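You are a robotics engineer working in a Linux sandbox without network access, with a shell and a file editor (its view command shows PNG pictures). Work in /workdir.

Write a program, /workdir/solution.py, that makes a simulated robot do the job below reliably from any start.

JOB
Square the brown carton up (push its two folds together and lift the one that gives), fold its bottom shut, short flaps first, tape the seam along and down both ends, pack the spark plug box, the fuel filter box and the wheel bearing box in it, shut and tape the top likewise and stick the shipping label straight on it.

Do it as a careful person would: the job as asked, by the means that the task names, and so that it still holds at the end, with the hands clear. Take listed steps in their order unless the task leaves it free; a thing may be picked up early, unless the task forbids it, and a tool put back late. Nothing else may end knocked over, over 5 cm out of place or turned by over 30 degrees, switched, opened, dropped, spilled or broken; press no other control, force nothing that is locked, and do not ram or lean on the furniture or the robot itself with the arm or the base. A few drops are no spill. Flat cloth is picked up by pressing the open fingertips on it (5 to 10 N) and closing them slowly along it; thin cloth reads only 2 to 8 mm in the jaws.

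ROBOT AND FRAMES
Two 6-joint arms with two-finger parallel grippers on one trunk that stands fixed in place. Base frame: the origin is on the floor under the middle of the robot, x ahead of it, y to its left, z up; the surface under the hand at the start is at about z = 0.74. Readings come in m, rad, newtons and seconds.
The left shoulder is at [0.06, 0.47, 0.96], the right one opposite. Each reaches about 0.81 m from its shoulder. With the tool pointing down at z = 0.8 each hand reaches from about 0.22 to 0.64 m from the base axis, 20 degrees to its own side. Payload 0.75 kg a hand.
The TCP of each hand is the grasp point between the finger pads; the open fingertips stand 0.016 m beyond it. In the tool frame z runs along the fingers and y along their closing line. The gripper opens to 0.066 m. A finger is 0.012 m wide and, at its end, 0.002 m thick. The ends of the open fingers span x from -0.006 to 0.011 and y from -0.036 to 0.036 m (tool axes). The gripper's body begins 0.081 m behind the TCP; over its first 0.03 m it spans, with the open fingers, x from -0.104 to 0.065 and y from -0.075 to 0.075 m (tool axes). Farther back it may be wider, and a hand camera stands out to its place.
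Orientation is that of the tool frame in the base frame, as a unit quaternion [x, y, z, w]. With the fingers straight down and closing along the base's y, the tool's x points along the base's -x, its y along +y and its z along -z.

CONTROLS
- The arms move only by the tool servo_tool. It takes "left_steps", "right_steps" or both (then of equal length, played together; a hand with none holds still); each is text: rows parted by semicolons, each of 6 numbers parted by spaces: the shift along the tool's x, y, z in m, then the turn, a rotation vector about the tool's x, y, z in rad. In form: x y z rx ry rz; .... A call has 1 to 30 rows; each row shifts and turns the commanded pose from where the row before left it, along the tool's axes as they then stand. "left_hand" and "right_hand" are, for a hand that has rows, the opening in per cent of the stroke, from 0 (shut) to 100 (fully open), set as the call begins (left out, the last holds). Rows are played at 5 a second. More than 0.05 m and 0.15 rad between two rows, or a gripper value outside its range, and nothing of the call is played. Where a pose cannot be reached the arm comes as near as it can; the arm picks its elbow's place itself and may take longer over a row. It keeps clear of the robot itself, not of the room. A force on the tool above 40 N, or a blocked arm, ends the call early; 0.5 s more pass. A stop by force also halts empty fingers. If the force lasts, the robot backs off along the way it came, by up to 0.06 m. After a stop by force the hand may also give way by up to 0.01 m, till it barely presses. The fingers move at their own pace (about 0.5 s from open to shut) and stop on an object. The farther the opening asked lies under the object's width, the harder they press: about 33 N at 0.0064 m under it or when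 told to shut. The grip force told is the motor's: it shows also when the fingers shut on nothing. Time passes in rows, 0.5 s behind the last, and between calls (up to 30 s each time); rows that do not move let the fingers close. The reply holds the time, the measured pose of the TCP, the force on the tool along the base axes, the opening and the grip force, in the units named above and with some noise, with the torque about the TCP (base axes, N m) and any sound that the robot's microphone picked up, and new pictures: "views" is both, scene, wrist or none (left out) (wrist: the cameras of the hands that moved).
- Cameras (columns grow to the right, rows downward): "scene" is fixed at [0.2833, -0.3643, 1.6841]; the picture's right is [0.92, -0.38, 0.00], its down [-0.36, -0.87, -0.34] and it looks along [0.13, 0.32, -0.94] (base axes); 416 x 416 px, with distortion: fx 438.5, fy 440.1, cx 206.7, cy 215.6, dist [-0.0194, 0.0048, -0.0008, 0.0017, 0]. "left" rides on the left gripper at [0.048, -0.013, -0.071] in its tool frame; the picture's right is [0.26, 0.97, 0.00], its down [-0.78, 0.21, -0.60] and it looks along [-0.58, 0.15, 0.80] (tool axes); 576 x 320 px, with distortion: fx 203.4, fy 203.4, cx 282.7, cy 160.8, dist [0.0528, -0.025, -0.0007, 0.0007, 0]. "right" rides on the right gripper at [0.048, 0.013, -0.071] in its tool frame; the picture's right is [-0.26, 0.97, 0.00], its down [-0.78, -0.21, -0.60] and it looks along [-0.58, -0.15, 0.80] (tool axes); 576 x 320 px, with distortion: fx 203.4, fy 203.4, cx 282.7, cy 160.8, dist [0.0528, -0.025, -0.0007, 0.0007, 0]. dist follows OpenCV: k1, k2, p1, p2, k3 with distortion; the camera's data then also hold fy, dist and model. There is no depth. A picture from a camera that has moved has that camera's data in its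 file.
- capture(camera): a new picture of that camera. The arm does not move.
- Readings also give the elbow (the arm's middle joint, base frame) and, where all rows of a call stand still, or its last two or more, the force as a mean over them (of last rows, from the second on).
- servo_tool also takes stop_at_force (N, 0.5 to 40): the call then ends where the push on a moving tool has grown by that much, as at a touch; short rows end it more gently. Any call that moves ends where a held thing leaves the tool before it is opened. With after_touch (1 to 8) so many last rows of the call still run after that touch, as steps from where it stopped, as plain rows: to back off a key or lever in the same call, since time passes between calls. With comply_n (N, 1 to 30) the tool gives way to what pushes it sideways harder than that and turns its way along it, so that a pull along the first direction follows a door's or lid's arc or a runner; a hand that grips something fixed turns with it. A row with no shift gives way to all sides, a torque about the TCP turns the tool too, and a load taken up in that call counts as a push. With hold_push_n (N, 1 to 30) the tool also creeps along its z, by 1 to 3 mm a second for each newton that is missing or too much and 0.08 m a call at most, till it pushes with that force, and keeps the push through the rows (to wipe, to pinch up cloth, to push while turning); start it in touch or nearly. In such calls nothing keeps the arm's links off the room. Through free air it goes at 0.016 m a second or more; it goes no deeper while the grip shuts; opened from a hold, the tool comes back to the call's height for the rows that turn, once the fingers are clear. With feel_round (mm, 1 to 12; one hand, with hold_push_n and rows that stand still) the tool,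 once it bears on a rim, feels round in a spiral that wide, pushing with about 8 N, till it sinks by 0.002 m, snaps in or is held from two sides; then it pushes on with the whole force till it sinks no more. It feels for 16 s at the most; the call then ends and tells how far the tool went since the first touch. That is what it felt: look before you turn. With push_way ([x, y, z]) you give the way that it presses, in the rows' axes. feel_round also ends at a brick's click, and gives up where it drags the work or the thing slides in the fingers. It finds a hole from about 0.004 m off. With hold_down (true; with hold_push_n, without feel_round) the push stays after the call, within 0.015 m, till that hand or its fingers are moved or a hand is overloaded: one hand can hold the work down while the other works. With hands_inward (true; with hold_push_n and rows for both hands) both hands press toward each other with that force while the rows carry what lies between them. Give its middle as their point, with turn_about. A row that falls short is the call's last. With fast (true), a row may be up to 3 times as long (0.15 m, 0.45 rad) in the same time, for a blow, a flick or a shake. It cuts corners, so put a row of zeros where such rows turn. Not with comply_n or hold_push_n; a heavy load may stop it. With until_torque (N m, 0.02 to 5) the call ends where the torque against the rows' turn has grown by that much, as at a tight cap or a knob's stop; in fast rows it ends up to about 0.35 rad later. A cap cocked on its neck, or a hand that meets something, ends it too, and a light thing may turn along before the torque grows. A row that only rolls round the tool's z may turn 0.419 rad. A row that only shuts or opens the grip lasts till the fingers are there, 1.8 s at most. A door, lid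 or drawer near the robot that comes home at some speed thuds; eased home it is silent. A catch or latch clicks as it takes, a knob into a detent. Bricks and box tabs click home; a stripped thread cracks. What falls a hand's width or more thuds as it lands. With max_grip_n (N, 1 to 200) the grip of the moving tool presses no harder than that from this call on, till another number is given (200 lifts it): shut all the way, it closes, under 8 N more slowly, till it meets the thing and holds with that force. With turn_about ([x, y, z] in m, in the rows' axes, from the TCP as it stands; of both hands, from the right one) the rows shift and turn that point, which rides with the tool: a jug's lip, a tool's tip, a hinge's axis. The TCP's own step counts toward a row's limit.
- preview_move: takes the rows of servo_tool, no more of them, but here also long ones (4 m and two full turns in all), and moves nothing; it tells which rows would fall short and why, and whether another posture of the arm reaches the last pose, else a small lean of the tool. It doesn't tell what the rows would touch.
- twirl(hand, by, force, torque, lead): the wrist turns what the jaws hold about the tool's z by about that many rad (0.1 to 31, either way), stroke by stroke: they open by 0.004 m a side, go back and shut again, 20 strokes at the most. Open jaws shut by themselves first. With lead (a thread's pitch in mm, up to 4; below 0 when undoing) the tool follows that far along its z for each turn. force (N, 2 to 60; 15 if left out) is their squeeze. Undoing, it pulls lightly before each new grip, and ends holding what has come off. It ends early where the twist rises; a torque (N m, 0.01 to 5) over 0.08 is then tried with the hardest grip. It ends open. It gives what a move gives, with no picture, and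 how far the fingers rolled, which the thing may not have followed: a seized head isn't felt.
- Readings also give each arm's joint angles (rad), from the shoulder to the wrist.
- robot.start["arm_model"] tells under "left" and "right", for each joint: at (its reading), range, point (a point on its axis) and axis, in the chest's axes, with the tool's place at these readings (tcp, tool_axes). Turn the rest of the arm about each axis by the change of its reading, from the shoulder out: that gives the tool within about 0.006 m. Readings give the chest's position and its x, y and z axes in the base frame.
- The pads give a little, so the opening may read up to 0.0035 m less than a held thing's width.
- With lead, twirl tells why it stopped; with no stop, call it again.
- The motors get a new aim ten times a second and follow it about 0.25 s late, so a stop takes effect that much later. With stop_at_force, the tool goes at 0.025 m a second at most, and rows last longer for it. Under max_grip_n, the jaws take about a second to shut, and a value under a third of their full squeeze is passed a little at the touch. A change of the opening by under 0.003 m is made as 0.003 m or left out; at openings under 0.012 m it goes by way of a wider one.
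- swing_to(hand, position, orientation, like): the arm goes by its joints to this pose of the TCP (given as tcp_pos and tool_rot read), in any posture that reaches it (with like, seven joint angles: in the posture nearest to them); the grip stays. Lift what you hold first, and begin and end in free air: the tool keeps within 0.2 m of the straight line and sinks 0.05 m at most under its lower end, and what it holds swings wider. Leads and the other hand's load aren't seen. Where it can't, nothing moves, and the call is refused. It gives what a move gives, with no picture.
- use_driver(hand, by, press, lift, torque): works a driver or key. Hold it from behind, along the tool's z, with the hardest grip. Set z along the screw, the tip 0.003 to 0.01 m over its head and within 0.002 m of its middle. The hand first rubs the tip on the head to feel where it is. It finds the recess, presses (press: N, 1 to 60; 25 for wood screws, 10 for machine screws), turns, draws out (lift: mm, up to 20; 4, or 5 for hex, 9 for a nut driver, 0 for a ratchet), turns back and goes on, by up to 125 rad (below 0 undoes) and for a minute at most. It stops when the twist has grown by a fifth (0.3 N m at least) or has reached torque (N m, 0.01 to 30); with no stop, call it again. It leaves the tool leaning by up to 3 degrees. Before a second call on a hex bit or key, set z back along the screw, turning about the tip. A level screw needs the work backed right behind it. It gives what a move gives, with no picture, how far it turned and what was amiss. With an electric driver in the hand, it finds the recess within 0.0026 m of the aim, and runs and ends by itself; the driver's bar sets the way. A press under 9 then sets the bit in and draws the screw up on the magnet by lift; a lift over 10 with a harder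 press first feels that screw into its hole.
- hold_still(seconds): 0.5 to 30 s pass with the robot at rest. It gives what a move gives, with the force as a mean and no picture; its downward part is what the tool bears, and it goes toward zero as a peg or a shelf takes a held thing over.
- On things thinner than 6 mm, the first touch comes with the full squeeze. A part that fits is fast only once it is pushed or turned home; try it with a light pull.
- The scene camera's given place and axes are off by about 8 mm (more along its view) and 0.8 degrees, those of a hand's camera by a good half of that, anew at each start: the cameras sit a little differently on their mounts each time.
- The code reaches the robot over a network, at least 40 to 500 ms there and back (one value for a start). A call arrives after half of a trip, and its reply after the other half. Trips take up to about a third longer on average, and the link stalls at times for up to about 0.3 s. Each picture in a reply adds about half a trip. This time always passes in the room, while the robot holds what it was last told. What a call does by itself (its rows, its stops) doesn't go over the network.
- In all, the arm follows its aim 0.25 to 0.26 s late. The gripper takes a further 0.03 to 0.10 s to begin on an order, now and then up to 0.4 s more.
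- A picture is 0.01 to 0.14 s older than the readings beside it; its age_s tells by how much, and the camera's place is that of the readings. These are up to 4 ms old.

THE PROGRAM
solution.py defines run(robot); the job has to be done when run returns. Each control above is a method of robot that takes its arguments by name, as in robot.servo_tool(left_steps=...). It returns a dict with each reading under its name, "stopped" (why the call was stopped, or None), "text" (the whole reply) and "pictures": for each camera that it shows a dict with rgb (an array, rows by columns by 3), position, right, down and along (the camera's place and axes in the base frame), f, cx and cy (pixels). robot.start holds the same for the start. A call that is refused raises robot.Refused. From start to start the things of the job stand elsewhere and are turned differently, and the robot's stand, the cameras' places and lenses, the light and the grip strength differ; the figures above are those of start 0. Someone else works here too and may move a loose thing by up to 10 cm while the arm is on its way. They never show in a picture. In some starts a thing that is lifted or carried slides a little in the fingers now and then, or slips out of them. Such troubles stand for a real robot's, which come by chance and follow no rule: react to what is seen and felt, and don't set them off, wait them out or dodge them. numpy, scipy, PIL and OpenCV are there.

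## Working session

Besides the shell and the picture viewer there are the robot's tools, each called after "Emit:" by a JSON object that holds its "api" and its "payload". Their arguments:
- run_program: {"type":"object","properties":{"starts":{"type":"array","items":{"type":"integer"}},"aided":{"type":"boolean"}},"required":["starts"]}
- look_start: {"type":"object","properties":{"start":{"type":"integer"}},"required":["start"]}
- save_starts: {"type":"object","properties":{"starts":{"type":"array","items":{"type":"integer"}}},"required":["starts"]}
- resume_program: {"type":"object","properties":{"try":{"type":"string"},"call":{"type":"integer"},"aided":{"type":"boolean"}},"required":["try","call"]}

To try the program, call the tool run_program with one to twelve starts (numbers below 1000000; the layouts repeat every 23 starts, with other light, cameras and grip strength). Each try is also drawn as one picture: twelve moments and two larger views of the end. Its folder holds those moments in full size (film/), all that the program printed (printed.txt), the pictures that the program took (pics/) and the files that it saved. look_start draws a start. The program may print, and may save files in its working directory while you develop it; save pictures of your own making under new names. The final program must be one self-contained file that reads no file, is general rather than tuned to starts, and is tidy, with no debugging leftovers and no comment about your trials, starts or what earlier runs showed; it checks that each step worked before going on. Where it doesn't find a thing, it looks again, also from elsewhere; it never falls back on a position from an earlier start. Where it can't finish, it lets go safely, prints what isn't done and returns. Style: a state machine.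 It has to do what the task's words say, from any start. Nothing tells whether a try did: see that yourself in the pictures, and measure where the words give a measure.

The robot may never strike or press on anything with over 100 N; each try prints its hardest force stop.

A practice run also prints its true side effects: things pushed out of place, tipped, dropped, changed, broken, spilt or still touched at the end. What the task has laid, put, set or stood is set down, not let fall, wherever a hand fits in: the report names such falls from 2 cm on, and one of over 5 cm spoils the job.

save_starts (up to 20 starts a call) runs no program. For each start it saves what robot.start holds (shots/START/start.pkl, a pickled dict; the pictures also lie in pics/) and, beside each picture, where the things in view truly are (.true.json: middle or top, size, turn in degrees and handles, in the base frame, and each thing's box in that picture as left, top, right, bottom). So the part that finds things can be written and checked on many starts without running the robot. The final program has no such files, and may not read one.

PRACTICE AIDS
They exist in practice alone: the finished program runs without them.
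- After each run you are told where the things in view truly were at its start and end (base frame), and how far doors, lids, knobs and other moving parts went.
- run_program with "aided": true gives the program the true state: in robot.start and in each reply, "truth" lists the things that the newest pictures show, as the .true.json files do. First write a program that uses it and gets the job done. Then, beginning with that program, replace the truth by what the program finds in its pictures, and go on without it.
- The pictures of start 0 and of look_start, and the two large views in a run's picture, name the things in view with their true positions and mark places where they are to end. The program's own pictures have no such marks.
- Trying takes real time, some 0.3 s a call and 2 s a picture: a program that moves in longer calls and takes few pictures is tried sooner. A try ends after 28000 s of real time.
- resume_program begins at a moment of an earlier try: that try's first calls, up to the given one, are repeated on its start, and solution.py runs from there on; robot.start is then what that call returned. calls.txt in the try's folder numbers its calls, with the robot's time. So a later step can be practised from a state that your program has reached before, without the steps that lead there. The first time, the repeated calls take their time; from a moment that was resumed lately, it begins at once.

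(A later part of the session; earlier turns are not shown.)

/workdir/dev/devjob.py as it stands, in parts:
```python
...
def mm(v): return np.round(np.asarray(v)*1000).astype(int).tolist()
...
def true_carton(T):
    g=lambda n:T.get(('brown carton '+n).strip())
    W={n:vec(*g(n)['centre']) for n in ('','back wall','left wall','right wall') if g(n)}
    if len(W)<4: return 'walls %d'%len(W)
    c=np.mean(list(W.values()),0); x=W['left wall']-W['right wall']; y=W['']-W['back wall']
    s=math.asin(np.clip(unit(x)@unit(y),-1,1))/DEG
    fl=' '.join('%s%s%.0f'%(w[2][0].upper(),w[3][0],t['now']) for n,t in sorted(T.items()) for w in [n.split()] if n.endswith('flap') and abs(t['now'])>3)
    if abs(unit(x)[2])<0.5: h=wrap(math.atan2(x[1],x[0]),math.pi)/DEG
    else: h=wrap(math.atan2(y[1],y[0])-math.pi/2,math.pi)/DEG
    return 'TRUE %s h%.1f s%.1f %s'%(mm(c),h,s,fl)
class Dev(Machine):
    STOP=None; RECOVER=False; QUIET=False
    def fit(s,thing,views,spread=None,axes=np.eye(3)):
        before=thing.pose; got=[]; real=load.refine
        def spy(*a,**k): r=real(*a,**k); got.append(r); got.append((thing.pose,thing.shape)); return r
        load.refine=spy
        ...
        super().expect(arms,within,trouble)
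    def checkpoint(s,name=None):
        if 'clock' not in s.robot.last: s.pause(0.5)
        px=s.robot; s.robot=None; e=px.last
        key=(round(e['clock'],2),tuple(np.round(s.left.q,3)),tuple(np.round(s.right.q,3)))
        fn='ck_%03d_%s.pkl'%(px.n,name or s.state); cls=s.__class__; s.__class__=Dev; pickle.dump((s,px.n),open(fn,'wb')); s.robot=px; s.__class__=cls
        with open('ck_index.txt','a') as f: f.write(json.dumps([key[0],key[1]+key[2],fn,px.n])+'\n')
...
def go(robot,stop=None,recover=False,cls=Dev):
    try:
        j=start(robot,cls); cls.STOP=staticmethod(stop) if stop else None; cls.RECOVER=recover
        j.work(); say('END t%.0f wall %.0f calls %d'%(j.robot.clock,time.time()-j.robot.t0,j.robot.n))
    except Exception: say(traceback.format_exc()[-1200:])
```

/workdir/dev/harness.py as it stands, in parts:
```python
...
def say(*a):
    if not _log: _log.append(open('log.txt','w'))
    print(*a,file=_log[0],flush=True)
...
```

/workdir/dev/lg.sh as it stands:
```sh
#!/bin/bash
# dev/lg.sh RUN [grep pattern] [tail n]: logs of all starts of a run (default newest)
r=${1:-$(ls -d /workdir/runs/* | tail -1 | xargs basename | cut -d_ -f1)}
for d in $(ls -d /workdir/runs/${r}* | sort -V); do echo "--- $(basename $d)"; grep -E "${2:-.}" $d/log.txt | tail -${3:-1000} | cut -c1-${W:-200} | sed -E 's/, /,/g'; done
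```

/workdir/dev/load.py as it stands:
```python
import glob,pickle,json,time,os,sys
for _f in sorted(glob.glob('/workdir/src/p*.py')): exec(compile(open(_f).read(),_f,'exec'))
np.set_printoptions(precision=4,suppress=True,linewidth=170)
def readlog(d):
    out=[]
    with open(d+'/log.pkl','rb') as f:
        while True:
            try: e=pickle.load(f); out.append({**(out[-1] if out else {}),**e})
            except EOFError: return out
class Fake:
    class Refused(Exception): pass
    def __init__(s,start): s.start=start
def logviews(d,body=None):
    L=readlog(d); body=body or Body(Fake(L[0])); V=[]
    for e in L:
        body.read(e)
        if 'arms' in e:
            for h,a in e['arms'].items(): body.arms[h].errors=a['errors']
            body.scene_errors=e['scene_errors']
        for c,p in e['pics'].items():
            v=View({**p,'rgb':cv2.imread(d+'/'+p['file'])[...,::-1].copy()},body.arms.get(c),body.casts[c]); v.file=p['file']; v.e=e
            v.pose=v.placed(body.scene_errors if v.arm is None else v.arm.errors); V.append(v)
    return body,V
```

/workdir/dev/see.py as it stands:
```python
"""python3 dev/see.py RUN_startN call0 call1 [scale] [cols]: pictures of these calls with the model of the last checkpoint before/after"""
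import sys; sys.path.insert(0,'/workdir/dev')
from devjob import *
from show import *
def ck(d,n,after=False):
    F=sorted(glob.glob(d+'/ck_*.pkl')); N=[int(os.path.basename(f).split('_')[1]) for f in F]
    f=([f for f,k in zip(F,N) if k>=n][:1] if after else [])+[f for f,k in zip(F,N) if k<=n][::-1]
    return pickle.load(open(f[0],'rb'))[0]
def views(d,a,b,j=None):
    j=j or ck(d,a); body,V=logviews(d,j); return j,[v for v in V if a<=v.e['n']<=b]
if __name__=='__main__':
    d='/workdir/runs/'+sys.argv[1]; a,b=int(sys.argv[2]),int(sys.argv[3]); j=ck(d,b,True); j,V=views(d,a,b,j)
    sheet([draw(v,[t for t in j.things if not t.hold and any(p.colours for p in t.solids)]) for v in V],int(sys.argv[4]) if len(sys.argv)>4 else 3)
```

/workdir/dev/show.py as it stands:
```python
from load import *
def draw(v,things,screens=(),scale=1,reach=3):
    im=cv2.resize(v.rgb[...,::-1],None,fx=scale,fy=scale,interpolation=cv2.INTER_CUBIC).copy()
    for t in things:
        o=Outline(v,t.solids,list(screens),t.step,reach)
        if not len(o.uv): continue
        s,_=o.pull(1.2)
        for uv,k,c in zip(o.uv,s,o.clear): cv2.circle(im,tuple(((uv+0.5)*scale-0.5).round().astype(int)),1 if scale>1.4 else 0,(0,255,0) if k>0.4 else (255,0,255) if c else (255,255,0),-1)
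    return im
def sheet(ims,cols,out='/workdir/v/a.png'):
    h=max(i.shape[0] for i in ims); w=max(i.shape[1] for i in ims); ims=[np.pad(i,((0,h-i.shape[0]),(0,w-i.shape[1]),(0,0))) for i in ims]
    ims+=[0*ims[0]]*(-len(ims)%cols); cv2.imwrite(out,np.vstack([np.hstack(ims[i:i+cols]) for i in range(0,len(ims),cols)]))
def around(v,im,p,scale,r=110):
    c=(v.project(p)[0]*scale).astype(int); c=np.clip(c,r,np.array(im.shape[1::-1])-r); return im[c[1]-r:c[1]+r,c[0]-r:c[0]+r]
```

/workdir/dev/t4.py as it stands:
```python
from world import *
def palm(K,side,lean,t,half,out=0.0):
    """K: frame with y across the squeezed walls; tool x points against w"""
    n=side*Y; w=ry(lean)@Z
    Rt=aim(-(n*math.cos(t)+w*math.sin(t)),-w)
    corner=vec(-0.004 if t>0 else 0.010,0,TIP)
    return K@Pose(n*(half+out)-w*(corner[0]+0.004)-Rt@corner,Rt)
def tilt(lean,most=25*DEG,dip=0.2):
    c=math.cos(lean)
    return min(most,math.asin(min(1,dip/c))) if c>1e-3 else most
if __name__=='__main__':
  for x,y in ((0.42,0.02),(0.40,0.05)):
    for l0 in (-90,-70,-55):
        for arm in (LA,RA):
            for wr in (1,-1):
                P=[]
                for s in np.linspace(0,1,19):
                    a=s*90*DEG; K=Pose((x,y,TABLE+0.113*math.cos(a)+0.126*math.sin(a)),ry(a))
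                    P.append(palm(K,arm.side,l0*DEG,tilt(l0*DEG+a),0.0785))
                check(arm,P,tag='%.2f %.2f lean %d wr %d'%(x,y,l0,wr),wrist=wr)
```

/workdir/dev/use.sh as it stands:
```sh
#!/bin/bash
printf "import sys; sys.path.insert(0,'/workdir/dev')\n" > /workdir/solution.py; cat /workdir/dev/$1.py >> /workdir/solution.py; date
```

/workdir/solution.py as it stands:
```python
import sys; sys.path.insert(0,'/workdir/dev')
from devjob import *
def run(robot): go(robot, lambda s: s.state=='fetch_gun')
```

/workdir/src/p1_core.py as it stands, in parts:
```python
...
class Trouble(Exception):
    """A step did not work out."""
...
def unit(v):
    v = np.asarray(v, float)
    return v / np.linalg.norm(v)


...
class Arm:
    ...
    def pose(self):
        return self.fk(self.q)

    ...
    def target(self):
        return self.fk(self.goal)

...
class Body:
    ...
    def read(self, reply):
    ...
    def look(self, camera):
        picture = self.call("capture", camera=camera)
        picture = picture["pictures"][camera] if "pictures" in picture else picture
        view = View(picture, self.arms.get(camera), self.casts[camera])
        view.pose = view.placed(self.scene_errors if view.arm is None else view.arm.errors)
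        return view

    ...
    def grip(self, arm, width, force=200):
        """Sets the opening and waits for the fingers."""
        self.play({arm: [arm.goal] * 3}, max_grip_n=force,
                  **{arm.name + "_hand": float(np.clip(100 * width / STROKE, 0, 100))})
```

Emit:
{"api": "run_program", "payload": {"starts": [0,4,8,15], "aided": true}}

```text
start 0: the program ran to its end; ended at 224 s after 148 calls; force stops 0; side effects: pk carton left bottom is still touched; pk carton right bottom is still touched; pk carton does not stay where it was left; picture: runs/083_start0/film.png
truly, at the start (base frame, m): spark plug box middle [0.336, -0.331, 0.759], turned -89.0 degrees; brown carton inside top [0.417, 0.081, 0.818], turned -82.0 degrees; fuel filter box middle [0.412, -0.354, 0.763], turned -89.0 degrees; wheel bearing box middle [0.414, -0.244, 0.758], turned -89.0 degrees; shipping label middle [0.541, -0.316, 0.821], turned -89.0 degrees; brown carton left bottom flap middle [0.372, 0.11, 0.748], turned to 0.0 degrees (shut 90.0, open 0.0); brown carton front bottom flap middle [0.373, 0.075, 0.742], turned to 0.0 degrees (shut 90.0, open 0.0); spares board middle [0.46, -0.298, 0.743], turned -89.0 degrees; label feeder middle [0.567, -0.316, 0.783], turned -89.0 degrees; brown carton left wall middle [0.456, 0.121, 0.748], turned to 2.0 degrees (shut 90.0, open 0.0); brown carton back bottom flap middle [0.393, -0.074, 0.751], turned to 0.0 degrees (shut 90.0, open 0.0); brown carton back wall middle [0.481, -0.062, 0.751], turned to 178.0 degrees (shut 90.0, open 0.0); brown carton left top flap middle [0.541, 0.132, 0.748], turned to 0.0 degrees (shut 90.0, open 0.0); brown carton front top flap middle [0.549, 0.098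, 0.742], turned to 0.0 degrees (shut 90.0, open 0.0); brown carton back top flap middle [0.569, -0.05, 0.751], turned to 0.0 degrees (shut 90.0, open 0.0); red tape gun middle [0.501, 0.325, 0.775], turned 0.0 degrees
truly, at the end (base frame, m): brown carton middle [0.425, 0.048, 0.892], turned -164.0 degrees; spark plug box middle [0.336, -0.331, 0.759], turned -89.0 degrees; brown carton inside top [0.447, -0.033, 0.922], turned -164.0 degrees; fuel filter box middle [0.412, -0.354, 0.763], turned -89.0 degrees; wheel bearing box middle [0.414, -0.244, 0.758], turned -89.0 degrees; shipping label middle [0.541, -0.316, 0.821], turned -89.0 degrees; brown carton front bottom flap middle [0.421, 0.06, 0.973], turned to -45.6 degrees (shut 90.0, open 0.0); brown carton right bottom flap middle [0.366, -0.052, 0.901], turned to 127.1 degrees (shut 90.0, open 0.0); brown carton left bottom flap middle [0.516, -0.013, 0.927], turned to 86.2 degrees (shut 90.0, open 0.0); brown carton front top flap middle [0.42, 0.063, 0.804], turned to 0.5 degrees (shut 90.0, open 0.0); brown carton right wall middle [0.336, -0.056, 0.878], turned to 88.7 degrees (shut 90.0, open 0.0); brown carton back wall middle [0.462, -0.099, 0.864], turned to 91.3 degrees (shut 90.0, open 0.0); brown carton left wall middle [0.551, 0.004, 0.878], turned to 88.7 degrees (shut 90.0, open 0.0); brown carton back bottom flap middle [0.465, -0.11, 0.952], turned to 6.5 degrees (shut 90.0, open 0.0); brown carton right top flap middle [0.332, -0.041, 0.794], turned to 0.2 degrees (shut 90.0, open 0.0); brown carton back top flap middle [0.457, -0.082, 0.777], turned to 1.9 degrees (shut 90.0, open 0.0)
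truly, parts that move: brown carton left bottom flap turns from 90 (shut) to 0 (open) degrees: 0 at the start, 0 to 156.9 on the way, 86.2 at the end; brown carton front bottom flap turns from 90 (shut) to 0 (open) degrees: 0 at the start, -113.7 to 0.2 on the way, -45.6 at the end; brown carton left wall turns from 90 (shut) to 0 (open) degrees: 2 at the start, 2 to 135 on the way, 88.7 at the end; brown carton back bottom flap turns from 90 (shut) to 0 (open) degrees: 0 at the start, -116.6 to 6.8 on the way, 6.5 at the end; brown carton back wall turns from 90 (shut) to 0 (open) degrees: 178 at the start, 45 to 178 on the way, 91.3 at the end; brown carton left top flap turns from 90 (shut) to 0 (open) degrees: 0 at the start, 0 to 0 on the way, -0 at the end; brown carton front top flap turns from 90 (shut) to 0 (open) degrees: 0 at the start, -0.5 to 0.9 on the way, 0.5 at the end; brown carton back top flap turns from 90 (shut) to 0 (open) degrees: 0 at the start, 0 to 7.6 on the way, 1.9 at the end

start 4: the program ran to its end; ended at 258 s after 153 calls; force stops 0; side effects: pk carton is still touched; pk carton front bottom is still touched; picture: runs/083_start4/film.png
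truly, at the start (base frame, m): spark plug box middle [0.299, -0.354, 0.759], turned -88.0 degrees; brown carton inside top [0.364, 0.077, 0.818], turned -67.0 degrees; fuel filter box middle [0.374, -0.377, 0.763], turned -88.0 degrees; wheel bearing box middle [0.376, -0.267, 0.758], turned -88.0 degrees; shipping label middle [0.503, -0.338, 0.821], turned -88.0 degrees; brown carton left bottom flap middle [0.314, 0.094, 0.748], turned to 0.0 degrees (shut 90.0, open 0.0); brown carton front bottom flap middle [0.323, 0.06, 0.742], turned to 0.0 degrees (shut 90.0, open 0.0); brown carton left wall middle [0.392, 0.126, 0.748], turned to 2.0 degrees (shut 90.0, open 0.0); brown carton back bottom flap middle [0.381, -0.079, 0.751], turned to 0.0 degrees (shut 90.0, open 0.0); label feeder middle [0.529, -0.337, 0.783], turned -88.0 degrees; spares board middle [0.423, -0.32, 0.743], turned -88.0 degrees; brown carton back wall middle [0.463, -0.045, 0.751], turned to 178.0 degrees (shut 90.0, open 0.0); brown carton left top flap middle [0.47, 0.159, 0.748], turned to 0.0 degrees (shut 90.0, open 0.0); brown carton front top flap middle [0.488, 0.128, 0.742], turned to 0.0 degrees (shut 90.0, open 0.0); brown carton back top flap middle [0.545, -0.011, 0.751], turned to 0.0 degrees (shut 90.0, open 0.0); red tape gun middle [0.407, 0.333, 0.775], turned 2.0 degrees
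truly, at the end (base frame, m): brown carton middle [0.353, 0.071, 0.903], turned -162.0 degrees; spark plug box middle [0.299, -0.354, 0.759], turned -88.0 degrees; fuel filter box middle [0.374, -0.377, 0.763], turned -88.0 degrees; wheel bearing box middle [0.376, -0.267, 0.758], turned -88.0 degrees; shipping label middle [0.503, -0.338, 0.821], turned -88.0 degrees; brown carton front bottom flap middle [0.38, -0.012, 0.889], turned to -9.8 degrees (shut 90.0, open 0.0); brown carton left wall middle [0.45, 0.122, 0.828], turned to 87.4 degrees (shut 90.0, open 0.0); brown carton front top flap middle [0.325, 0.154, 0.922], turned to 0.6 degrees (shut 90.0, open 0.0); brown carton back bottom flap middle [0.363, 0.019, 0.742], turned to 13.1 degrees (shut 90.0, open 0.0); brown carton left top flap middle [0.424, 0.201, 0.847], turned to 0.6 degrees (shut 90.0, open 0.0); brown carton back wall middle [0.336, 0.102, 0.753], turned to 92.6 degrees (shut 90.0, open 0.0); brown carton right wall middle [0.238, 0.051, 0.828], turned to 87.4 degrees (shut 90.0, open 0.0); brown carton back top flap middle [0.308, 0.184, 0.774], turned to 0.4 degrees (shut 90.0, open 0.0); brown carton right top flap middle [0.212, 0.13, 0.847], turned to 0.2 degrees (shut 90.0, open 0.0); carton leaflet middle [0.737, -0.063, 0.873], turned -89.0 degrees; red tape gun middle [0.407, 0.338, 0.775], turned 1.0 degrees
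truly, parts that move: brown carton left bottom flap turns from 90 (shut) to 0 (open) degrees: 0 at the start, 0 to 156.2 on the way, 90.1 at the end; brown carton front bottom flap turns from 90 (shut) to 0 (open) degrees: 0 at the start, -117.8 to 2.7 on the way, -9.8 at the end; brown carton left wall turns from 90 (shut) to 0 (open) degrees: 2 at the start, 2 to 135 on the way, 87.4 at the end; brown carton back bottom flap turns from 90 (shut) to 0 (open) degrees: 0 at the start, -115.8 to 13.1 on the way, 13.1 at the end; brown carton back wall turns from 90 (shut) to 0 (open) degrees: 178 at the start, 45 to 178 on the way, 92.6 at the end; brown carton left top flap turns from 90 (shut) to 0 (open) degrees: 0 at the start, 0 to 0.6 on the way, 0.6 at the end; brown carton front top flap turns from 90 (shut) to 0 (open) degrees: 0 at the start, 0 to 1.7 on the way, 0.6 at the end; brown carton back top flap turns from 90 (shut) to 0 (open) degrees: 0 at the start, 0 to 1.2 on the way, 0.4 at the end

start 8: the program ran to its end; ended at 140 s after 79 calls; force stops 1, the hardest at 47 N; side effects: none; picture: runs/083_start8/film.png
truly, at the start (base frame, m): spark plug box middle [0.349, -0.247, 0.759], turned -176.0 degrees; brown carton inside top [0.407, 0.082, 0.818], turned -98.0 degrees; fuel filter box middle [0.329, -0.324, 0.763], turned -176.0 degrees; wheel bearing box middle [0.439, -0.322, 0.758], turned -176.0 degrees; shipping label middle [0.372, -0.451, 0.821], turned -176.0 degrees; brown carton front bottom flap middle [0.363, 0.088, 0.742], turned to 0.0 degrees (shut 90.0, open 0.0); brown carton back bottom flap middle [0.343, -0.061, 0.751], turned to 0.0 degrees (shut 90.0, open 0.0); brown carton left bottom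 flap middle [0.371, 0.122, 0.748], turned to 0.0 degrees (shut 90.0, open 0.0); brown carton back wall middle [0.431, -0.072, 0.751], turned to 178.0 degrees (shut 90.0, open 0.0); brown carton left wall middle [0.455, 0.111, 0.748], turned to 2.0 degrees (shut 90.0, open 0.0); brown carton right bottom flap middle [0.342, -0.096, 0.744], turned to -0.0 degrees (shut 90.0, open 0.0); spares board middle [0.387, -0.37, 0.743], turned -176.0 degrees; brown carton right wall middle [0.426, -0.107, 0.744], turned to 2.0 degrees (shut 90.0, open 0.0); label feeder middle [0.374, -0.477, 0.783], turned -176.0 degrees; brown carton front top flap middle [0.539, 0.064, 0.742], turned to 0.0 degrees (shut 90.0, open 0.0); brown carton back top flap middle [0.519, -0.084, 0.751], turned to 0.0 degrees (shut 90.0, open 0.0)
truly, at the end (base frame, m): brown carton middle [0.421, 0.053, 0.742], turned -90.0 degrees; spark plug box middle [0.403, -0.262, 0.759], turned -177.0 degrees; fuel filter box middle [0.329, -0.324, 0.763], turned -176.0 degrees; wheel bearing box middle [0.439, -0.322, 0.758], turned -176.0 degrees; shipping label middle [0.372, -0.451, 0.821], turned -176.0 degrees; brown carton back bottom flap middle [0.332, 0.023, 0.892], turned to 0.0 degrees (shut 90.0, open 0.0); brown carton back wall middle [0.421, 0.023, 0.892], turned to 101.6 degrees (shut 90.0, open 0.0); brown carton right bottom flap middle [0.336, -0.074, 0.817], turned to 0.0 degrees (shut 90.0, open 0.0); brown carton left bottom flap middle [0.337, 0.15, 0.818], turned to -0.0 degrees (shut 90.0, open 0.0); brown carton right wall middle [0.421, -0.074, 0.817], turned to 78.4 degrees (shut 90.0, open 0.0); brown carton left wall middle [0.422, 0.15, 0.818], turned to 78.4 degrees (shut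 90.0, open 0.0); brown carton back top flap middle [0.51, 0.022, 0.892], turned to 0.0 degrees (shut 90.0, open 0.0); brown carton right top flap middle [0.506, -0.075, 0.817], turned to 0.0 degrees (shut 90.0, open 0.0); brown carton left top flap middle [0.507, 0.149, 0.818], turned to -0.0 degrees (shut 90.0, open 0.0); brown carton front bottom flap middle [0.333, 0.053, 0.742], turned to 0.1 degrees (shut 90.0, open 0.0); red tape gun middle [0.463, 0.329, 0.775], turned -4.0 degrees
truly, parts that move: brown carton front bottom flap turns from 90 (shut) to 0 (open) degrees: 0 at the start, 0 to 0.1 on the way, 0.1 at the end; brown carton back bottom flap turns from 90 (shut) to 0 (open) degrees: 0 at the start, 0 to 0 on the way, 0 at the end; brown carton left bottom flap turns from 90 (shut) to 0 (open) degrees: 0 at the start, 0 to 0 on the way, -0 at the end; brown carton back wall turns from 90 (shut) to 0 (open) degrees: 178 at the start, 45 to 178 on the way, 101.6 at the end; brown carton left wall turns from 90 (shut) to 0 (open) degrees: 2 at the start, 2 to 135 on the way, 78.4 at the end; brown carton right bottom flap turns from 90 (shut) to 0 (open) degrees: -0 at the start, -0 to -0 on the way, 0 at the end; brown carton right wall turns from 90 (shut) to 0 (open) degrees: 2 at the start, 2 to 135 on the way, 78.4 at the end; brown carton front top flap turns from 90 (shut) to 0 (open) degrees: 0 at the start, 0 to 0.2 on the way, 0.1 at the end

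start 15: the program ran to its end; ended at 285 s after 238 calls; force stops 1, the hardest at 50 N; side effects: none; picture: runs/083_start15/film.png
truly, at the start (base frame, m): spark plug box middle [0.362, -0.313, 0.759], turned -86.0 degrees; brown carton inside top [0.437, 0.076, 0.819], turned -89.0 degrees; fuel filter box middle [0.438, -0.334, 0.763], turned -86.0 degrees; wheel bearing box middle [0.436, -0.224, 0.758], turned -86.0 degrees; shipping label middle [0.566, -0.291, 0.821], turned -86.0 degrees; brown carton back bottom flap middle [0.396, -0.075, 0.752], turned to 0.0 degrees (shut 90.0, open 0.0); spares board middle [0.484, -0.276, 0.743], turned -86.0 degrees; brown carton left bottom flap middle [0.396, 0.11, 0.749], turned to 0.0 degrees (shut 90.0, open 0.0); brown carton front bottom flap middle [0.393, 0.075, 0.742], turned to 0.0 degrees (shut 90.0, open 0.0); brown carton back wall middle [0.485, -0.073, 0.752], turned to 178.0 degrees (shut 90.0, open 0.0); label feeder middle [0.592, -0.289, 0.783], turned -86.0 degrees; brown carton left wall middle [0.481, 0.112, 0.749], turned to 2.0 degrees (shut 90.0, open 0.0); brown carton back top flap middle [0.574, -0.071, 0.752], turned to 0.0 degrees (shut 90.0, open 0.0); brown carton left top flap middle [0.566, 0.114, 0.749], turned to 0.0 degrees (shut 90.0, open 0.0); brown carton front top flap middle [0.571, 0.079, 0.742], turned to 0.0 degrees (shut 90.0, open 0.0)
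truly, at the end (base frame, m): brown carton middle [0.421, 0.057, 0.742], turned -90.0 degrees; spark plug box middle [0.361, -0.314, 0.759], turned -86.0 degrees; fuel filter box middle [0.438, -0.334, 0.763], turned -86.0 degrees; wheel bearing box middle [0.436, -0.224, 0.758], turned -86.0 degrees; shipping label middle [0.565, -0.291, 0.821], turned -86.0 degrees; brown carton back bottom flap middle [0.332, 0.023, 0.892], turned to 0.1 degrees (shut 90.0, open 0.0); brown carton back wall middle [0.421, 0.024, 0.892], turned to 103.0 degrees (shut 90.0, open 0.0); brown carton left bottom flap middle [0.335, 0.152, 0.817], turned to -0.1 degrees (shut 90.0, open 0.0); brown carton right bottom flap middle [0.336, -0.072, 0.816], turned to 0.2 degrees (shut 90.0, open 0.0); brown carton right wall middle [0.421, -0.071, 0.816], turned to 77.0 degrees (shut 90.0, open 0.0); brown carton left wall middle [0.42, 0.152, 0.817], turned to 77.0 degrees (shut 90.0, open 0.0); brown carton back top flap middle [0.51, 0.024, 0.892], turned to 0.1 degrees (shut 90.0, open 0.0); brown carton right top flap middle [0.506, -0.071, 0.816], turned to 0.3 degrees (shut 90.0, open 0.0); brown carton left top flap middle [0.505, 0.152, 0.817], turned to 0.0 degrees (shut 90.0, open 0.0); brown carton front bottom flap middle [0.332, 0.057, 0.742], turned to 0.3 degrees (shut 90.0, open 0.0); brown carton front top flap middle [0.509, 0.057, 0.742], turned to 0.2 degrees (shut 90.0, open 0.0)
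truly, parts that move: brown carton back bottom flap turns from 90 (shut) to 0 (open) degrees: 0 at the start, 0 to 0.1 on the way, 0.1 at the end; brown carton left bottom flap turns from 90 (shut) to 0 (open) degrees: 0 at the start, -0.1 to 0 on the way, -0.1 at the end; brown carton front bottom flap turns from 90 (shut) to 0 (open) degrees: 0 at the start, 0 to 0.4 on the way, 0.3 at the end; brown carton back wall turns from 90 (shut) to 0 (open) degrees: 178 at the start, 45 to 178 on the way, 103 at the end; brown carton left wall turns from 90 (shut) to 0 (open) degrees: 2 at the start, 2 to 135 on the way, 77 at the end; brown carton back top flap turns from 90 (shut) to 0 (open) degrees: 0 at the start, 0 to 0.1 on the way, 0.1 at the end; brown carton left top flap turns from 90 (shut) to 0 (open) degrees: 0 at the start, 0 to 0 on the way, 0 at the end; brown carton front top flap turns from 90 (shut) to 0 (open) degrees: 0 at the start, 0 to 0.3 on the way, 0.2 at the end
```

```bash
cd /workdir && dev/lg.sh "" | grep -v "take_stock\|exp the carton did\|exp the f"
```

```text
--- 083_start0
== make_room bottom call 44 t57
== square bottom call 44 t57
 52 fit flat c ok v3 0.72/195 d3,0.7 [472,13,740] h8.6 TRUE [461,86,742] y-82
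 68 fit carton ok v3 0.52/671 d13,4.7 [430,50,847] h0.5 [-20,0,0,0,0] walls 3
== stand_up bottom call 69 t110
 78 fit carton ok v3 0.55/446 d3,0.7 [430,51,845] h0.1 [-19,0,0,0,0] walls 3
 80 exp the carton is not betw: l[2,-1,1] F[-2,19,2] r[1,0,2] F[-4,-22,-1]
 82 exp the carton slipped fro: l[1,0,1] F[-7,17,4] r[-4,2,0] F[-10,-19,2]
 83 exp the carton slipped fro: l[3,2,-1] F[-1,8,-9] r[-2,1,0] F[-4,-18,4]
 90 fit carton ok v3 0.62/694 d4,1.1 [397,19,865] h31.1 [-1,-1,1,1,-1] TRUE [398,19,866] h30.0 s0.1 
== place bottom call 91 t145
== splay bottom call 91 t145
 97 fit carton ok v3 0.50/475 d1,0.0 [397,20,865] h31.1 [-2,-1,1,0,-1] TRUE [398,19,866] h30.0 s0.1 
 98 exp a flap does not give: l[-1,0,-2] F[0,-1,4] r[-1,0,1] F[3,2,5]
 100 exp a flap does not give: l[0,1,0] F[-6,9,2] r[-1,1,0] F[3,-1,8]
 102 exp a flap does not give: l[1,0,1] F[-6,8,-2] r[0,0,1] F[-2,-2,-6]
 107 fit carton ok v3 0.68/727 d3,0.1 [398,17,865] h31.0 [-3,0,2,-62,-63] TRUE [398,17,866] h30.7 s2.8 Bb-65 Fb-64
== fold_short bottom call 108 t172
 114 fit carton ok v3 0.68/514 d0,0.6 [398,17,865] h31.6 [-4,-1,-1,-64,-64] TRUE [398,17,866] h30.7 s2.8 Bb-65 Fb-64
 115 exp a flap does not give: l[0,-1,-1] F[14,-11,3] r[-2,1,0] F[1,2,4]
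 119 exp a flap does not give: l[0,-1,5] F[12,-9,5] r[-1,1,3] F[-9,-8,3]
 120 exp a flap does not give: l[-4,-3,0] F[0,-4,6] r[3,-2,3] F[5,5,6]
 121 exp a flap does not give: l[1,2,-2] F[-12,5,2] r[-1,-1,0] F[13,12,0]
 123 exp a flap does not give: l[1,0,2] F[0,0,-5] r[1,-1,1] F[0,-1,-6]
 128 fit carton ok v3 0.70/583 d2,2.6 [398,18,865] h29.0 [-3,95,98,-62,-62] TRUE [398,19,866] h28.5 s2.8 Bb-65 Fb-64 Lb96 Rb96
== fold_long bottom call 129 t199
 135 fit carton ok v3 0.78/595 d1,0.3 [398,18,865] h29.4 [-4,95,96,-62,-62] TRUE [398,19,866] h28.5 s2.8 Bb-65 Fb-64 Lb96 Rb96
 136 exp a flap does not give: l[0,1,-1] F[2,0,4] r[1,-2,2] F[2,2,4]
 141 exp a flap does not give: l[-1,0,-4] F[-3,4,5] r[0,-1,-7] F[3,1,6]
 145 exp the long flaps are not: r[-5,-6,-35] F[1,0,4]
TROUBLE fold_long bottom call 145 the long flaps are not down ['p7_carton.py",line 239,in fold_long','p1_core.py",line 469,in expect']
TRUE [444,-26,878] h15.6 s1.4 Bb6 Fb-46 Lb86 Rb127
END t223 wall 239 calls 148
--- 083_start4
== make_room bottom call 44 t66
== square bottom call 44 t66
 51 fit flat c ok v3 0.78/172 d3,0.2 [441,23,740] h22.3 TRUE [405,94,742] y-67
 69 fit carton ok v3 0.57/779 d5,2.8 [431,42,848] h-0.1 [-18,0,0,0,0] walls 3
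== stand_up bottom call 70 t125
 79 fit carton ok v3 0.59/475 d1,0.7 [431,42,846] h0.2 [-17,0,0,0,0] TRUE [427,45,848] h0.0 s18.1 
 81 exp the carton is not betw: l[0,-1,-1] F[-4,19,-1] r[1,1,2] F[-3,-19,-1]
 83 exp the carton slipped fro: l[-2,-1,-2] F[-9,17,3] r[-2,1,1] F[-10,-19,3]
 84 exp the carton slipped fro: l[0,0,-5] F[0,8,-10] r[-1,0,3] F[-2,-18,4]
 91 fit carton ok v3 0.68/934 d1,0.7 [401,20,865] h30.7 [-2,-2,2,-1,1] TRUE [394,22,866] h31.5 s2.4 
== place bottom call 92 t164
== splay bottom call 92 t164
 101 fit carton ok v3 0.56/597 d1,0.5 [399,21,865] h31.3 [-3,0,1,0,0] TRUE [394,22,866] h31.5 s2.4 
 102 exp a flap does not give: l[0,1,-3] F[2,-1,4] r[1,0,1] F[3,2,5]
 106 exp a flap does not give: l[1,-1,0] F[-6,8,4] r[-2,2,1] F[4,0,8]
 108 exp a flap does not give: l[0,-2,-2] F[-6,6,-3] r[0,-1,0] F[-2,-2,-6]
 113 fit carton ok v3 0.67/919 d2,0.4 [398,20,865] h31.6 [-5,-1,2,-64,-61] TRUE [392,22,866] h32.0 s5.2 Bb-65 Fb-66
== fold_short bottom call 114 t199
 120 fit carton ok v3 0.66/562 d0,0.6 [398,20,865] h32.2 [-6,-1,1,-66,-63] TRUE [392,22,866] h32.0 s5.2 Bb-65 Fb-66
 121 exp a flap does not give: l[0,-1,3] F[15,-10,2] r[-1,1,-1] F[1,0,4]
 125 exp a flap does not give: l[0,0,3] F[13,-8,5] r[0,0,4] F[-11,-9,2]
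 126 exp a flap does not give: l[-3,-2,-4] F[1,-4,7] r[4,-2,0] F[3,4,7]
 127 exp a flap does not give: l[0,1,-3] F[-14,6,2] r[0,-1,1] F[14,13,0]
 129 exp a flap does not give: l[0,1,-1] F[-1,0,-6] r[3,-2,1] F[1,-1,-5]
 134 fit carton ok v3 0.74/750 d3,2.5 [399,23,865] h29.7 [-4,95,96,-64,-61] TRUE [394,25,866] h29.4 s2.4 Bb-65 Fb-66 Lb97 Rb97
== fold_long bottom call 135 t231
 141 fit carton ok v3 0.80/661 d0,0.1 [399,23,865] h29.6 [-4,96,96,-64,-62] TRUE [394,25,866] h29.4 s2.4 Bb-65 Fb-66 Lb97 Rb97
 142 exp a flap does not give: l[0,1,-2] F[1,-1,4] r[0,-2,0] F[3,0,4]
 146 exp a flap does not give: l[-2,0,-4] F[-6,4,3] r[5,-6,-7] F[4,-4,5]
 150 exp the long flaps are not: r[-4,-5,-27] F[4,0,12]
TROUBLE fold_long bottom call 150 the long flaps are not down ['p7_carton.py",line 239,in fold_long','p1_core.py",line 469,in expect']
TRUE [344,87,828] h18.3 s2.4 Bb13 Fb-10
END t256 wall 264 calls 153
--- 083_start8
== make_room bottom call 44 t68
== square bottom call 44 t68
 53 fit flat c ok v3 0.75/175 d3,0.0 [443,7,740] h-7.2 TRUE [451,76,742] y-98
 71 fit carton NO v3 0.20/648 d22,9.1 [415,20,850] h2.8 [-11,0,0,0,0] TRUE [421,38,817] h89.7 s11.1 
 71 fit carton NO v3 0.19/693 d15,8.8 [415,19,848] h3.5 [-17,0,0,0,0] TRUE [421,38,817] h89.7 s11.1 
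 75 fit carton NO v3 0.23/638 d23,9.2 [416,19,848] h3.5 [-12,0,0,0,0] TRUE [421,38,817] h89.7 s11.1 
 75 fit carton NO v3 0.23/636 d16,9.9 [416,19,848] h3.3 [-12,0,0,0,0] TRUE [421,38,817] h89.7 s11.1 
  #76 stops so far: 1,the hardest at 47 N
  #76 stopped in row 10 (left hand): the force on the tool passed its limit at 47 N (the readings are from after the stop) (hand on the other arm); the commanded pose is now the measured one
TROUBLE square bottom call 76 the move was stopped: stopped in row 10 (left hand): the force on the tool passed its limit at 47 N (the readings are from after the stop) (hand on the other arm); the co
TRUE [421,38,817] h89.7 s11.1 
END t138 wall 144 calls 79
--- 083_start15
== make_room bottom call 44 t53
 51 fit flat c ok v3 0.65/153 d2,1.7 [488,0,740] h2.8 TRUE [482,77,742] y-89
 61 fit flat c ok v3 0.74/235 d15,8.5 [492,4,740] h-1.5 TRUE [493,79,742] y-92
== make_room bottom call 62 t88
 68 fit flat c ok v3 0.64/156 d3,1.5 [495,2,740] h-0.0 TRUE [493,79,742] y-92
 78 fit flat c ok v3 0.75/236 d13,7.6 [491,7,740] h-2.4 TRUE [493,82,742] y-92
== make_room bottom call 79 t107
 86 fit flat c ok v3 0.63/156 d3,1.5 [493,6,740] h-0.9 TRUE [493,82,742] y-92
 96 fit flat c ok v3 0.73/230 d12,7.0 [492,8,740] h-3.0 TRUE [494,83,742] y-93
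== make_room bottom call 97 t126
 106 fit flat c ok v3 0.62/151 d3,1.5 [494,6,740] h-1.5 TRUE [494,83,742] y-93
 116 fit flat c ok v3 0.72/235 d12,6.1 [492,9,740] h-3.9 TRUE [495,84,742] y-94
== make_room bottom call 117 t147
 125 fit flat c ok v3 0.67/156 d3,1.4 [494,7,740] h-2.5 TRUE [495,84,742] y-94
 135 fit flat c ok v3 0.78/233 d12,5.8 [491,9,740] h-4.2 TRUE [495,84,742] y-94
== make_room bottom call 136 t168
 142 fit flat c ok v3 0.67/153 d3,1.4 [493,7,740] h-2.8 
 152 fit flat c ok v3 0.77/226 d10,5.2 [490,10,740] h-4.8 TRUE [494,85,742] y-95
== make_room bottom call 153 t186
 160 fit flat c ok v3 0.66/154 d3,1.5 [492,8,740] h-3.3 TRUE [494,85,742] y-95
 170 fit flat c ok v3 0.78/233 d10,4.9 [489,10,740] h-5.1 TRUE [494,85,742] y-95
== make_room bottom call 171 t205
 177 fit flat c ok v3 0.69/154 d3,1.3 [492,8,740] h-3.8 TRUE [494,85,742] y-95
 187 fit flat c ok v3 0.76/232 d10,4.5 [489,10,740] h-5.5 TRUE [494,85,742] y-95
== make_room bottom call 188 t224
 195 fit flat c ok v3 0.69/149 d3,1.4 [492,9,740] h-4.1 TRUE [494,85,742] y-95
 205 fit flat c ok v3 0.78/228 d9,4.3 [489,11,740] h-5.7 TRUE [494,86,742] y-96
== make_room bottom call 206 t243
== square bottom call 206 t243
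 213 fit flat c ok v3 0.68/176 d2,0.2 [490,11,740] h-5.9 TRUE [494,86,742] y-96
 230 fit carton NO v3 0.16/695 d20,2.3 [419,54,847] h-1.3 [-16,0,0,0,0] TRUE [421,40,817] h-89.7 s12.2 
 230 fit carton NO v3 0.16/693 d8,4.1 [419,54,847] h-1.3 [-16,0,0,0,0] TRUE [421,40,817] h-89.7 s12.2 
 234 fit carton NO v3 0.15/684 d26,4.1 [419,59,842] h-0.3 [-25,0,0,0,0] TRUE [421,40,817] h-89.7 s12.2 
 234 fit carton NO v3 0.15/679 d11,4.2 [419,59,842] h-0.3 [-25,0,0,0,0] TRUE [421,40,817] h-89.7 s12.2 
  #235 stops so far: 1,the hardest at 50 N
  #235 stopped in row 10 (left hand): the force on the tool passed its limit at 50 N (the readings are from after the stop) (hand on the other arm); the commanded pose is now the measured one
TROUBLE square bottom call 235 the move was stopped: stopped in row 10 (left hand): the force on the tool passed its limit at 50 N (the readings are from after the stop) (hand on the other arm); the c
TRUE [421,40,817] h-89.7 s12.2 
END t285 wall 322 calls 238
```

```bash
cd /workdir && dev/lg.sh 083 "exp the carton did|exp the f" | cut -c1-110; ls runs/083_start0/film; python3 dev/see.py 083_start0 133 148 3; python3 -c "
import cv2; a=cv2.imread('/workdir/v/a.png'); cv2.imwrite('/workdir/v/a.png',cv2.resize(a,None,fx=.75,fy=.75,interpolation=cv2.INTER_AREA))"; grep -n "def fold_long" -A22 dev/steps.py | cut -c1-220 | head -50
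```

```text
--- 083_start0
 58 exp the fingers slid over : l[0,1,-2] F[-7,27,4] r[4,-1,4] F[4,-23,-2]
 59 exp the fold was not lifte: l[0,1,-3] F[-6,25,4] r[4,-1,0] F[15,-16,-6]
 60 exp the carton did not ope: l[-1,0,-2] F[9,0,-4] r[1,-1,1] F[0,-7,-5]
 61 exp the carton did not ope: l[-1,1,-1] F[8,-2,-7] r[1,-2,0] F[15,6,0]
 62 exp the carton did not ope: l[5,6,4] F[-10,18,6] r[2,-4,2] F[10,1,3]
 63 exp the carton did not ope: l[2,0,8] F[-8,7,4] r[4,-6,-4] F[-8,-11,5]
--- 083_start4
 59 exp the fingers slid over : l[0,1,-1] F[-9,24,0] r[4,-5,-1] F[1,-29,-1]
 60 exp the fold was not lifte: l[-1,-1,-1] F[-13,25,-1] r[3,-6,-1] F[10,-23,-4]
 61 exp the carton did not ope: l[-1,-1,-2] F[5,-2,-4] r[0,-1,2] F[1,-8,-5]
 62 exp the carton did not ope: l[-1,-1,0] F[-3,3,-7] r[-1,-1,-2] F[15,9,-1]
 63 exp the carton did not ope: l[3,4,-1] F[-10,15,2] r[2,-7,-5] F[12,4,-2]
 64 exp the carton did not ope: l[2,-1,9] F[-8,8,4] r[2,-8,-4] F[-9,-15,8]
--- 083_start8
 61 exp the fingers slid over : l[2,2,-2] F[7,24,15] r[1,1,0] F[-3,-24,-4]
 62 exp the fold was not lifte: l[2,1,-2] F[6,24,14] r[0,1,-2] F[-1,-21,-8]
 63 exp the carton did not ope: l[-1,0,-2] F[14,0,-4] r[0,0,1] F[-1,-8,-3]
 64 exp the carton did not ope: l[-2,1,-5] F[9,-2,-7] r[0,0,3] F[-7,-9,-2]
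 65 exp the carton did not ope: l[2,4,-1] F[-9,16,6] r[2,-5,2] F[9,0,4]
 66 exp the carton did not ope: l[0,0,-2] F[-10,6,-2] r[-1,-1,-2] F[-7,-8,6]
--- 083_start15
 220 exp the fingers slid over : l[3,6,-2] F[-8,31,11] r[2,2,3] F[-7,-27,-4]
 221 exp the fold was not lifte: l[4,6,-1] F[-3,27,10] r[-1,2,-3] F[0,-20,-6]
 222 exp the carton did not ope: l[-1,1,-2] F[9,4,-4] r[0,-1,1] F[-3,-9,-5]
 223 exp the carton did not ope: l[1,3,-2] F[13,0,-6] r[1,-1,0] F[-1,-4,-6]
 224 exp the carton did not ope: l[5,5,1] F[-10,18,7] r[3,-6,4] F[10,0,4]
 225 exp the carton did not ope: l[1,0,-1] F[-10,6,-2] r[0,-2,0] F[-8,-6,5]
00_0s.png
01_14s.png
02_33s.png
03_74s.png
04_90s.png
05_108s.png
06_126s.png
07_143s.png
08_161s.png
09_186s.png
10_203s.png
11_224s.png
92:def fold_long(K,side,a,r,x=0.03):
93-    a*=DEG; way=vec(0,-side*math.sin(a),math.cos(a)); n=vec(0,side*math.cos(a),math.sin(a))
94-    return K@touch(slant(-78-K.yaw/DEG,45) if side>0 else slant(57,50),vec(x,side*0.077,0.0505)+r*way+0.00175*n,n),K.R@(-n*0.25/0.058)
95-SA=[(0,0.06),(15,0.06),(30,0.06),(45,0.058),(60,0.055),(75,0.052),(90,0.05),(105,0.047),(120,0.044),(135,0.042),(146,0.04),(156,0.04)]
96-def nip(F,x,z,tilt,cam=1,y=0.0):
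97-    """F: label frame (x toward its free end); fingertips meet at (x,y,z)"""
98-    return F@tip_at(vec(x,y,z),ry(tilt*DEG)@aim(X,cam*Y))@Pose((-0.004,0,0))
```

View /workdir/v/a.png

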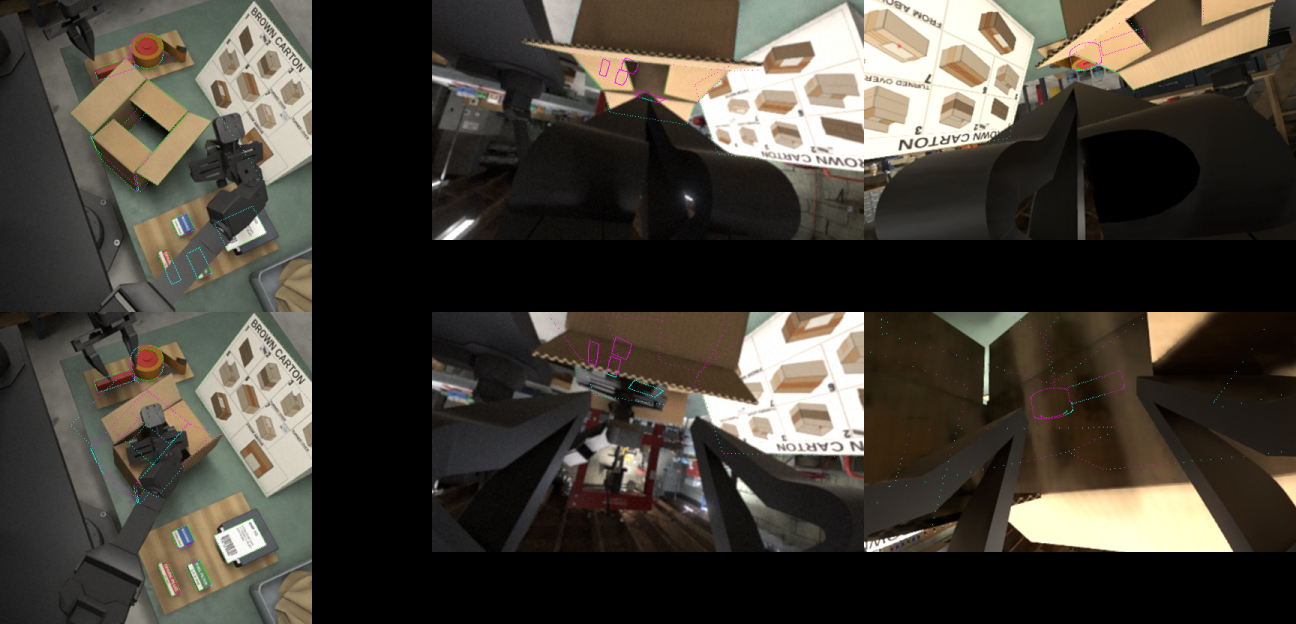

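```bash
cd /workdir && python3 - <<'EOF'
p='/workdir/dev/devjob.py'; s=open(p).read()
s=s.replace("    def checkpoint(s,name=None):","""    TRACE={}
    def errs(s): return ' '.join('%s%s F%s'%(a.name[0],mm(a.pose.p-a.target.p),np.round(a.force).astype(int).tolist()) for a in s.both)
    def follow(s,arms,grip,stations,**o):
        k,cams=s.TRACE.get(grip.__name__,(0,()))
        if not k: return super().follow(arms,grip,stations,**o)
        for i in range(0,len(stations),k):
            super().follow(arms,grip,stations[i:i+k],**o); e=s.errs()
            for c in cams: s.look(c)
            say(' %d tr'%s.robot.n,[round(float(x),3) for x in stations[i:i+k][-1] if np.isscalar(x)][:3],e,true_carton(s.robot.fresh))
    def checkpoint(s,name=None):""")
s=s.replace("""    if len(W)<4: return 'walls %d'%len(W)
    c=np.mean(list(W.values()),0); x=W['left wall']-W['right wall']; y=W['']-W['back wall']
    s=math.asin(np.clip(unit(x)@unit(y),-1,1))/DEG
    fl=' '.join('%s%s%.0f'%(w[2][0].upper(),w[3][0],t['now']) for n,t in sorted(T.items()) for w in [n.split()] if n.endswith('flap') and abs(t['now'])>3)
""","""    fl=' '.join('%s%s%.0f'%(w[2][0].upper(),w[3][0],t['now']) for n,t in sorted(T.items()) for w in [n.split()] if n.endswith('flap') and abs(t['now'])>3)
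    if len(W)<3: return 'walls %d %s'%(len(W),fl)
    for a,b,c,d in (('','back wall','left wall','right wall'),('left wall','right wall','','back wall')):
        for a,b in ((a,b),(b,a)):
            if a not in W: W[a]=W[c]+W[d]-W[b]
    c=np.mean(list(W.values()),0); x=W['left wall']-W['right wall']; y=W['']-W['back wall']
    s=math.asin(np.clip(unit(x)@unit(y),-1,1))/DEG
    if abs(unit(x)[2])>0.03 or abs(unit(y)[2])>0.03: fl+=' rise%.0f/%.0f'%(math.asin(unit(x)[2])/DEG,math.asin(unit(y)[2])/DEG)
""")
open(p,'w').write(s)
EOF
cat > dev/f4.py <<'EOF'
from devjob import *
class E(Dev):
    TRACE={'forks_on_folds':(3,['scene']),'folding_long':(1,['scene','left'])}
    def find(s,thing,*a,**k):
        s.look('scene'); say('FIND',true_carton(s.robot.fresh)); raise Trouble('stop')
def run(robot): go(robot,lambda s:s.state in('stand_up','fetch_gun'),cls=E)
EOF
dev/use.sh f4
```

```text
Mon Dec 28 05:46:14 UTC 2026
```

Emit:
{"api": "resume_program", "payload": {"try": "083_start8", "call": 44, "aided": true}}

```text
start 8: the program ran to its end; ended at 136 s after 59 calls; force stops 0; side effects: none; picture: runs/084_start8/film.png
truly, at the start (base frame, m): spark plug box middle [0.349, -0.247, 0.759], turned -176.0 degrees; brown carton inside top [0.407, 0.082, 0.818], turned -98.0 degrees; fuel filter box middle [0.329, -0.324, 0.763], turned -176.0 degrees; wheel bearing box middle [0.439, -0.322, 0.758], turned -176.0 degrees; shipping label middle [0.372, -0.451, 0.821], turned -176.0 degrees; brown carton front bottom flap middle [0.363, 0.088, 0.742], turned to 0.0 degrees (shut 90.0, open 0.0); brown carton back bottom flap middle [0.343, -0.061, 0.751], turned to 0.0 degrees (shut 90.0, open 0.0); brown carton left bottom flap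 middle [0.371, 0.122, 0.748], turned to 0.0 degrees (shut 90.0, open 0.0); brown carton back wall middle [0.431, -0.072, 0.751], turned to 178.0 degrees (shut 90.0, open 0.0); brown carton left wall middle [0.455, 0.111, 0.748], turned to 2.0 degrees (shut 90.0, open 0.0); brown carton right bottom flap middle [0.342, -0.096, 0.744], turned to -0.0 degrees (shut 90.0, open 0.0); spares board middle [0.387, -0.37, 0.743], turned -176.0 degrees; brown carton right wall middle [0.426, -0.107, 0.744], turned to 2.0 degrees (shut 90.0, open 0.0); label feeder middle [0.374, -0.477, 0.783], turned -176.0 degrees; brown carton front top flap middle [0.539, 0.064, 0.742], turned to 0.0 degrees (shut 90.0, open 0.0); brown carton back top flap middle [0.519, -0.084, 0.751], turned to 0.0 degrees (shut 90.0, open 0.0)
truly, at the end (base frame, m): spark plug box middle [0.403, -0.262, 0.759], turned -177.0 degrees; fuel filter box middle [0.329, -0.324, 0.763], turned -176.0 degrees; wheel bearing box middle [0.439, -0.322, 0.758], turned -176.0 degrees; shipping label middle [0.372, -0.451, 0.821], turned -176.0 degrees; brown carton right wall middle [0.425, -0.067, 0.818], turned to 86.1 degrees (shut 90.0, open 0.0); brown carton right top flap middle [0.51, -0.068, 0.818], turned to -0.0 degrees (shut 90.0, open 0.0); brown carton right bottom flap middle [0.34, -0.066, 0.818], turned to 0.0 degrees (shut 90.0, open 0.0); brown carton back wall middle [0.426, 0.04, 0.895], turned to 93.9 degrees (shut 90.0, open 0.0); brown carton left wall middle [0.427, 0.157, 0.819], turned to 86.1 degrees (shut 90.0, open 0.0); brown carton back top flap middle [0.515, 0.039, 0.895], turned to 0.0 degrees (shut 90.0, open 0.0); brown carton back bottom flap middle [0.337, 0.04, 0.895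], turned to 0.0 degrees (shut 90.0, open 0.0); brown carton left top flap middle [0.512, 0.156, 0.819], turned to 0.0 degrees (shut 90.0, open 0.0); brown carton left bottom flap middle [0.342, 0.157, 0.819], turned to 0.0 degrees (shut 90.0, open 0.0); red tape gun middle [0.463, 0.329, 0.775], turned -4.0 degrees; brown carton front bottom flap middle [0.337, 0.051, 0.742], turned to 0.2 degrees (shut 90.0, open 0.0); tape gun board middle [0.464, 0.328, 0.743], turned -94.0 degrees
truly, parts that move: brown carton front bottom flap turns from 90 (shut) to 0 (open) degrees: 0 at the start, 0 to 0.2 on the way, 0.2 at the end; brown carton back bottom flap turns from 90 (shut) to 0 (open) degrees: 0 at the start, 0 to 0 on the way, 0 at the end; brown carton left bottom flap turns from 90 (shut) to 0 (open) degrees: 0 at the start, 0 to 0 on the way, 0 at the end; brown carton back wall turns from 90 (shut) to 0 (open) degrees: 178 at the start, 45 to 178 on the way, 93.9 at the end; brown carton left wall turns from 90 (shut) to 0 (open) degrees: 2 at the start, 2 to 135 on the way, 86.1 at the end; brown carton right bottom flap turns from 90 (shut) to 0 (open) degrees: -0 at the start, -0 to -0 on the way, 0 at the end; brown carton right wall turns from 90 (shut) to 0 (open) degrees: 2 at the start, 2 to 135 on the way, 86.1 at the end; brown carton front top flap turns from 90 (shut) to 0 (open) degrees: 0 at the start, 0 to 0.1 on the way, 0 at the end
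```

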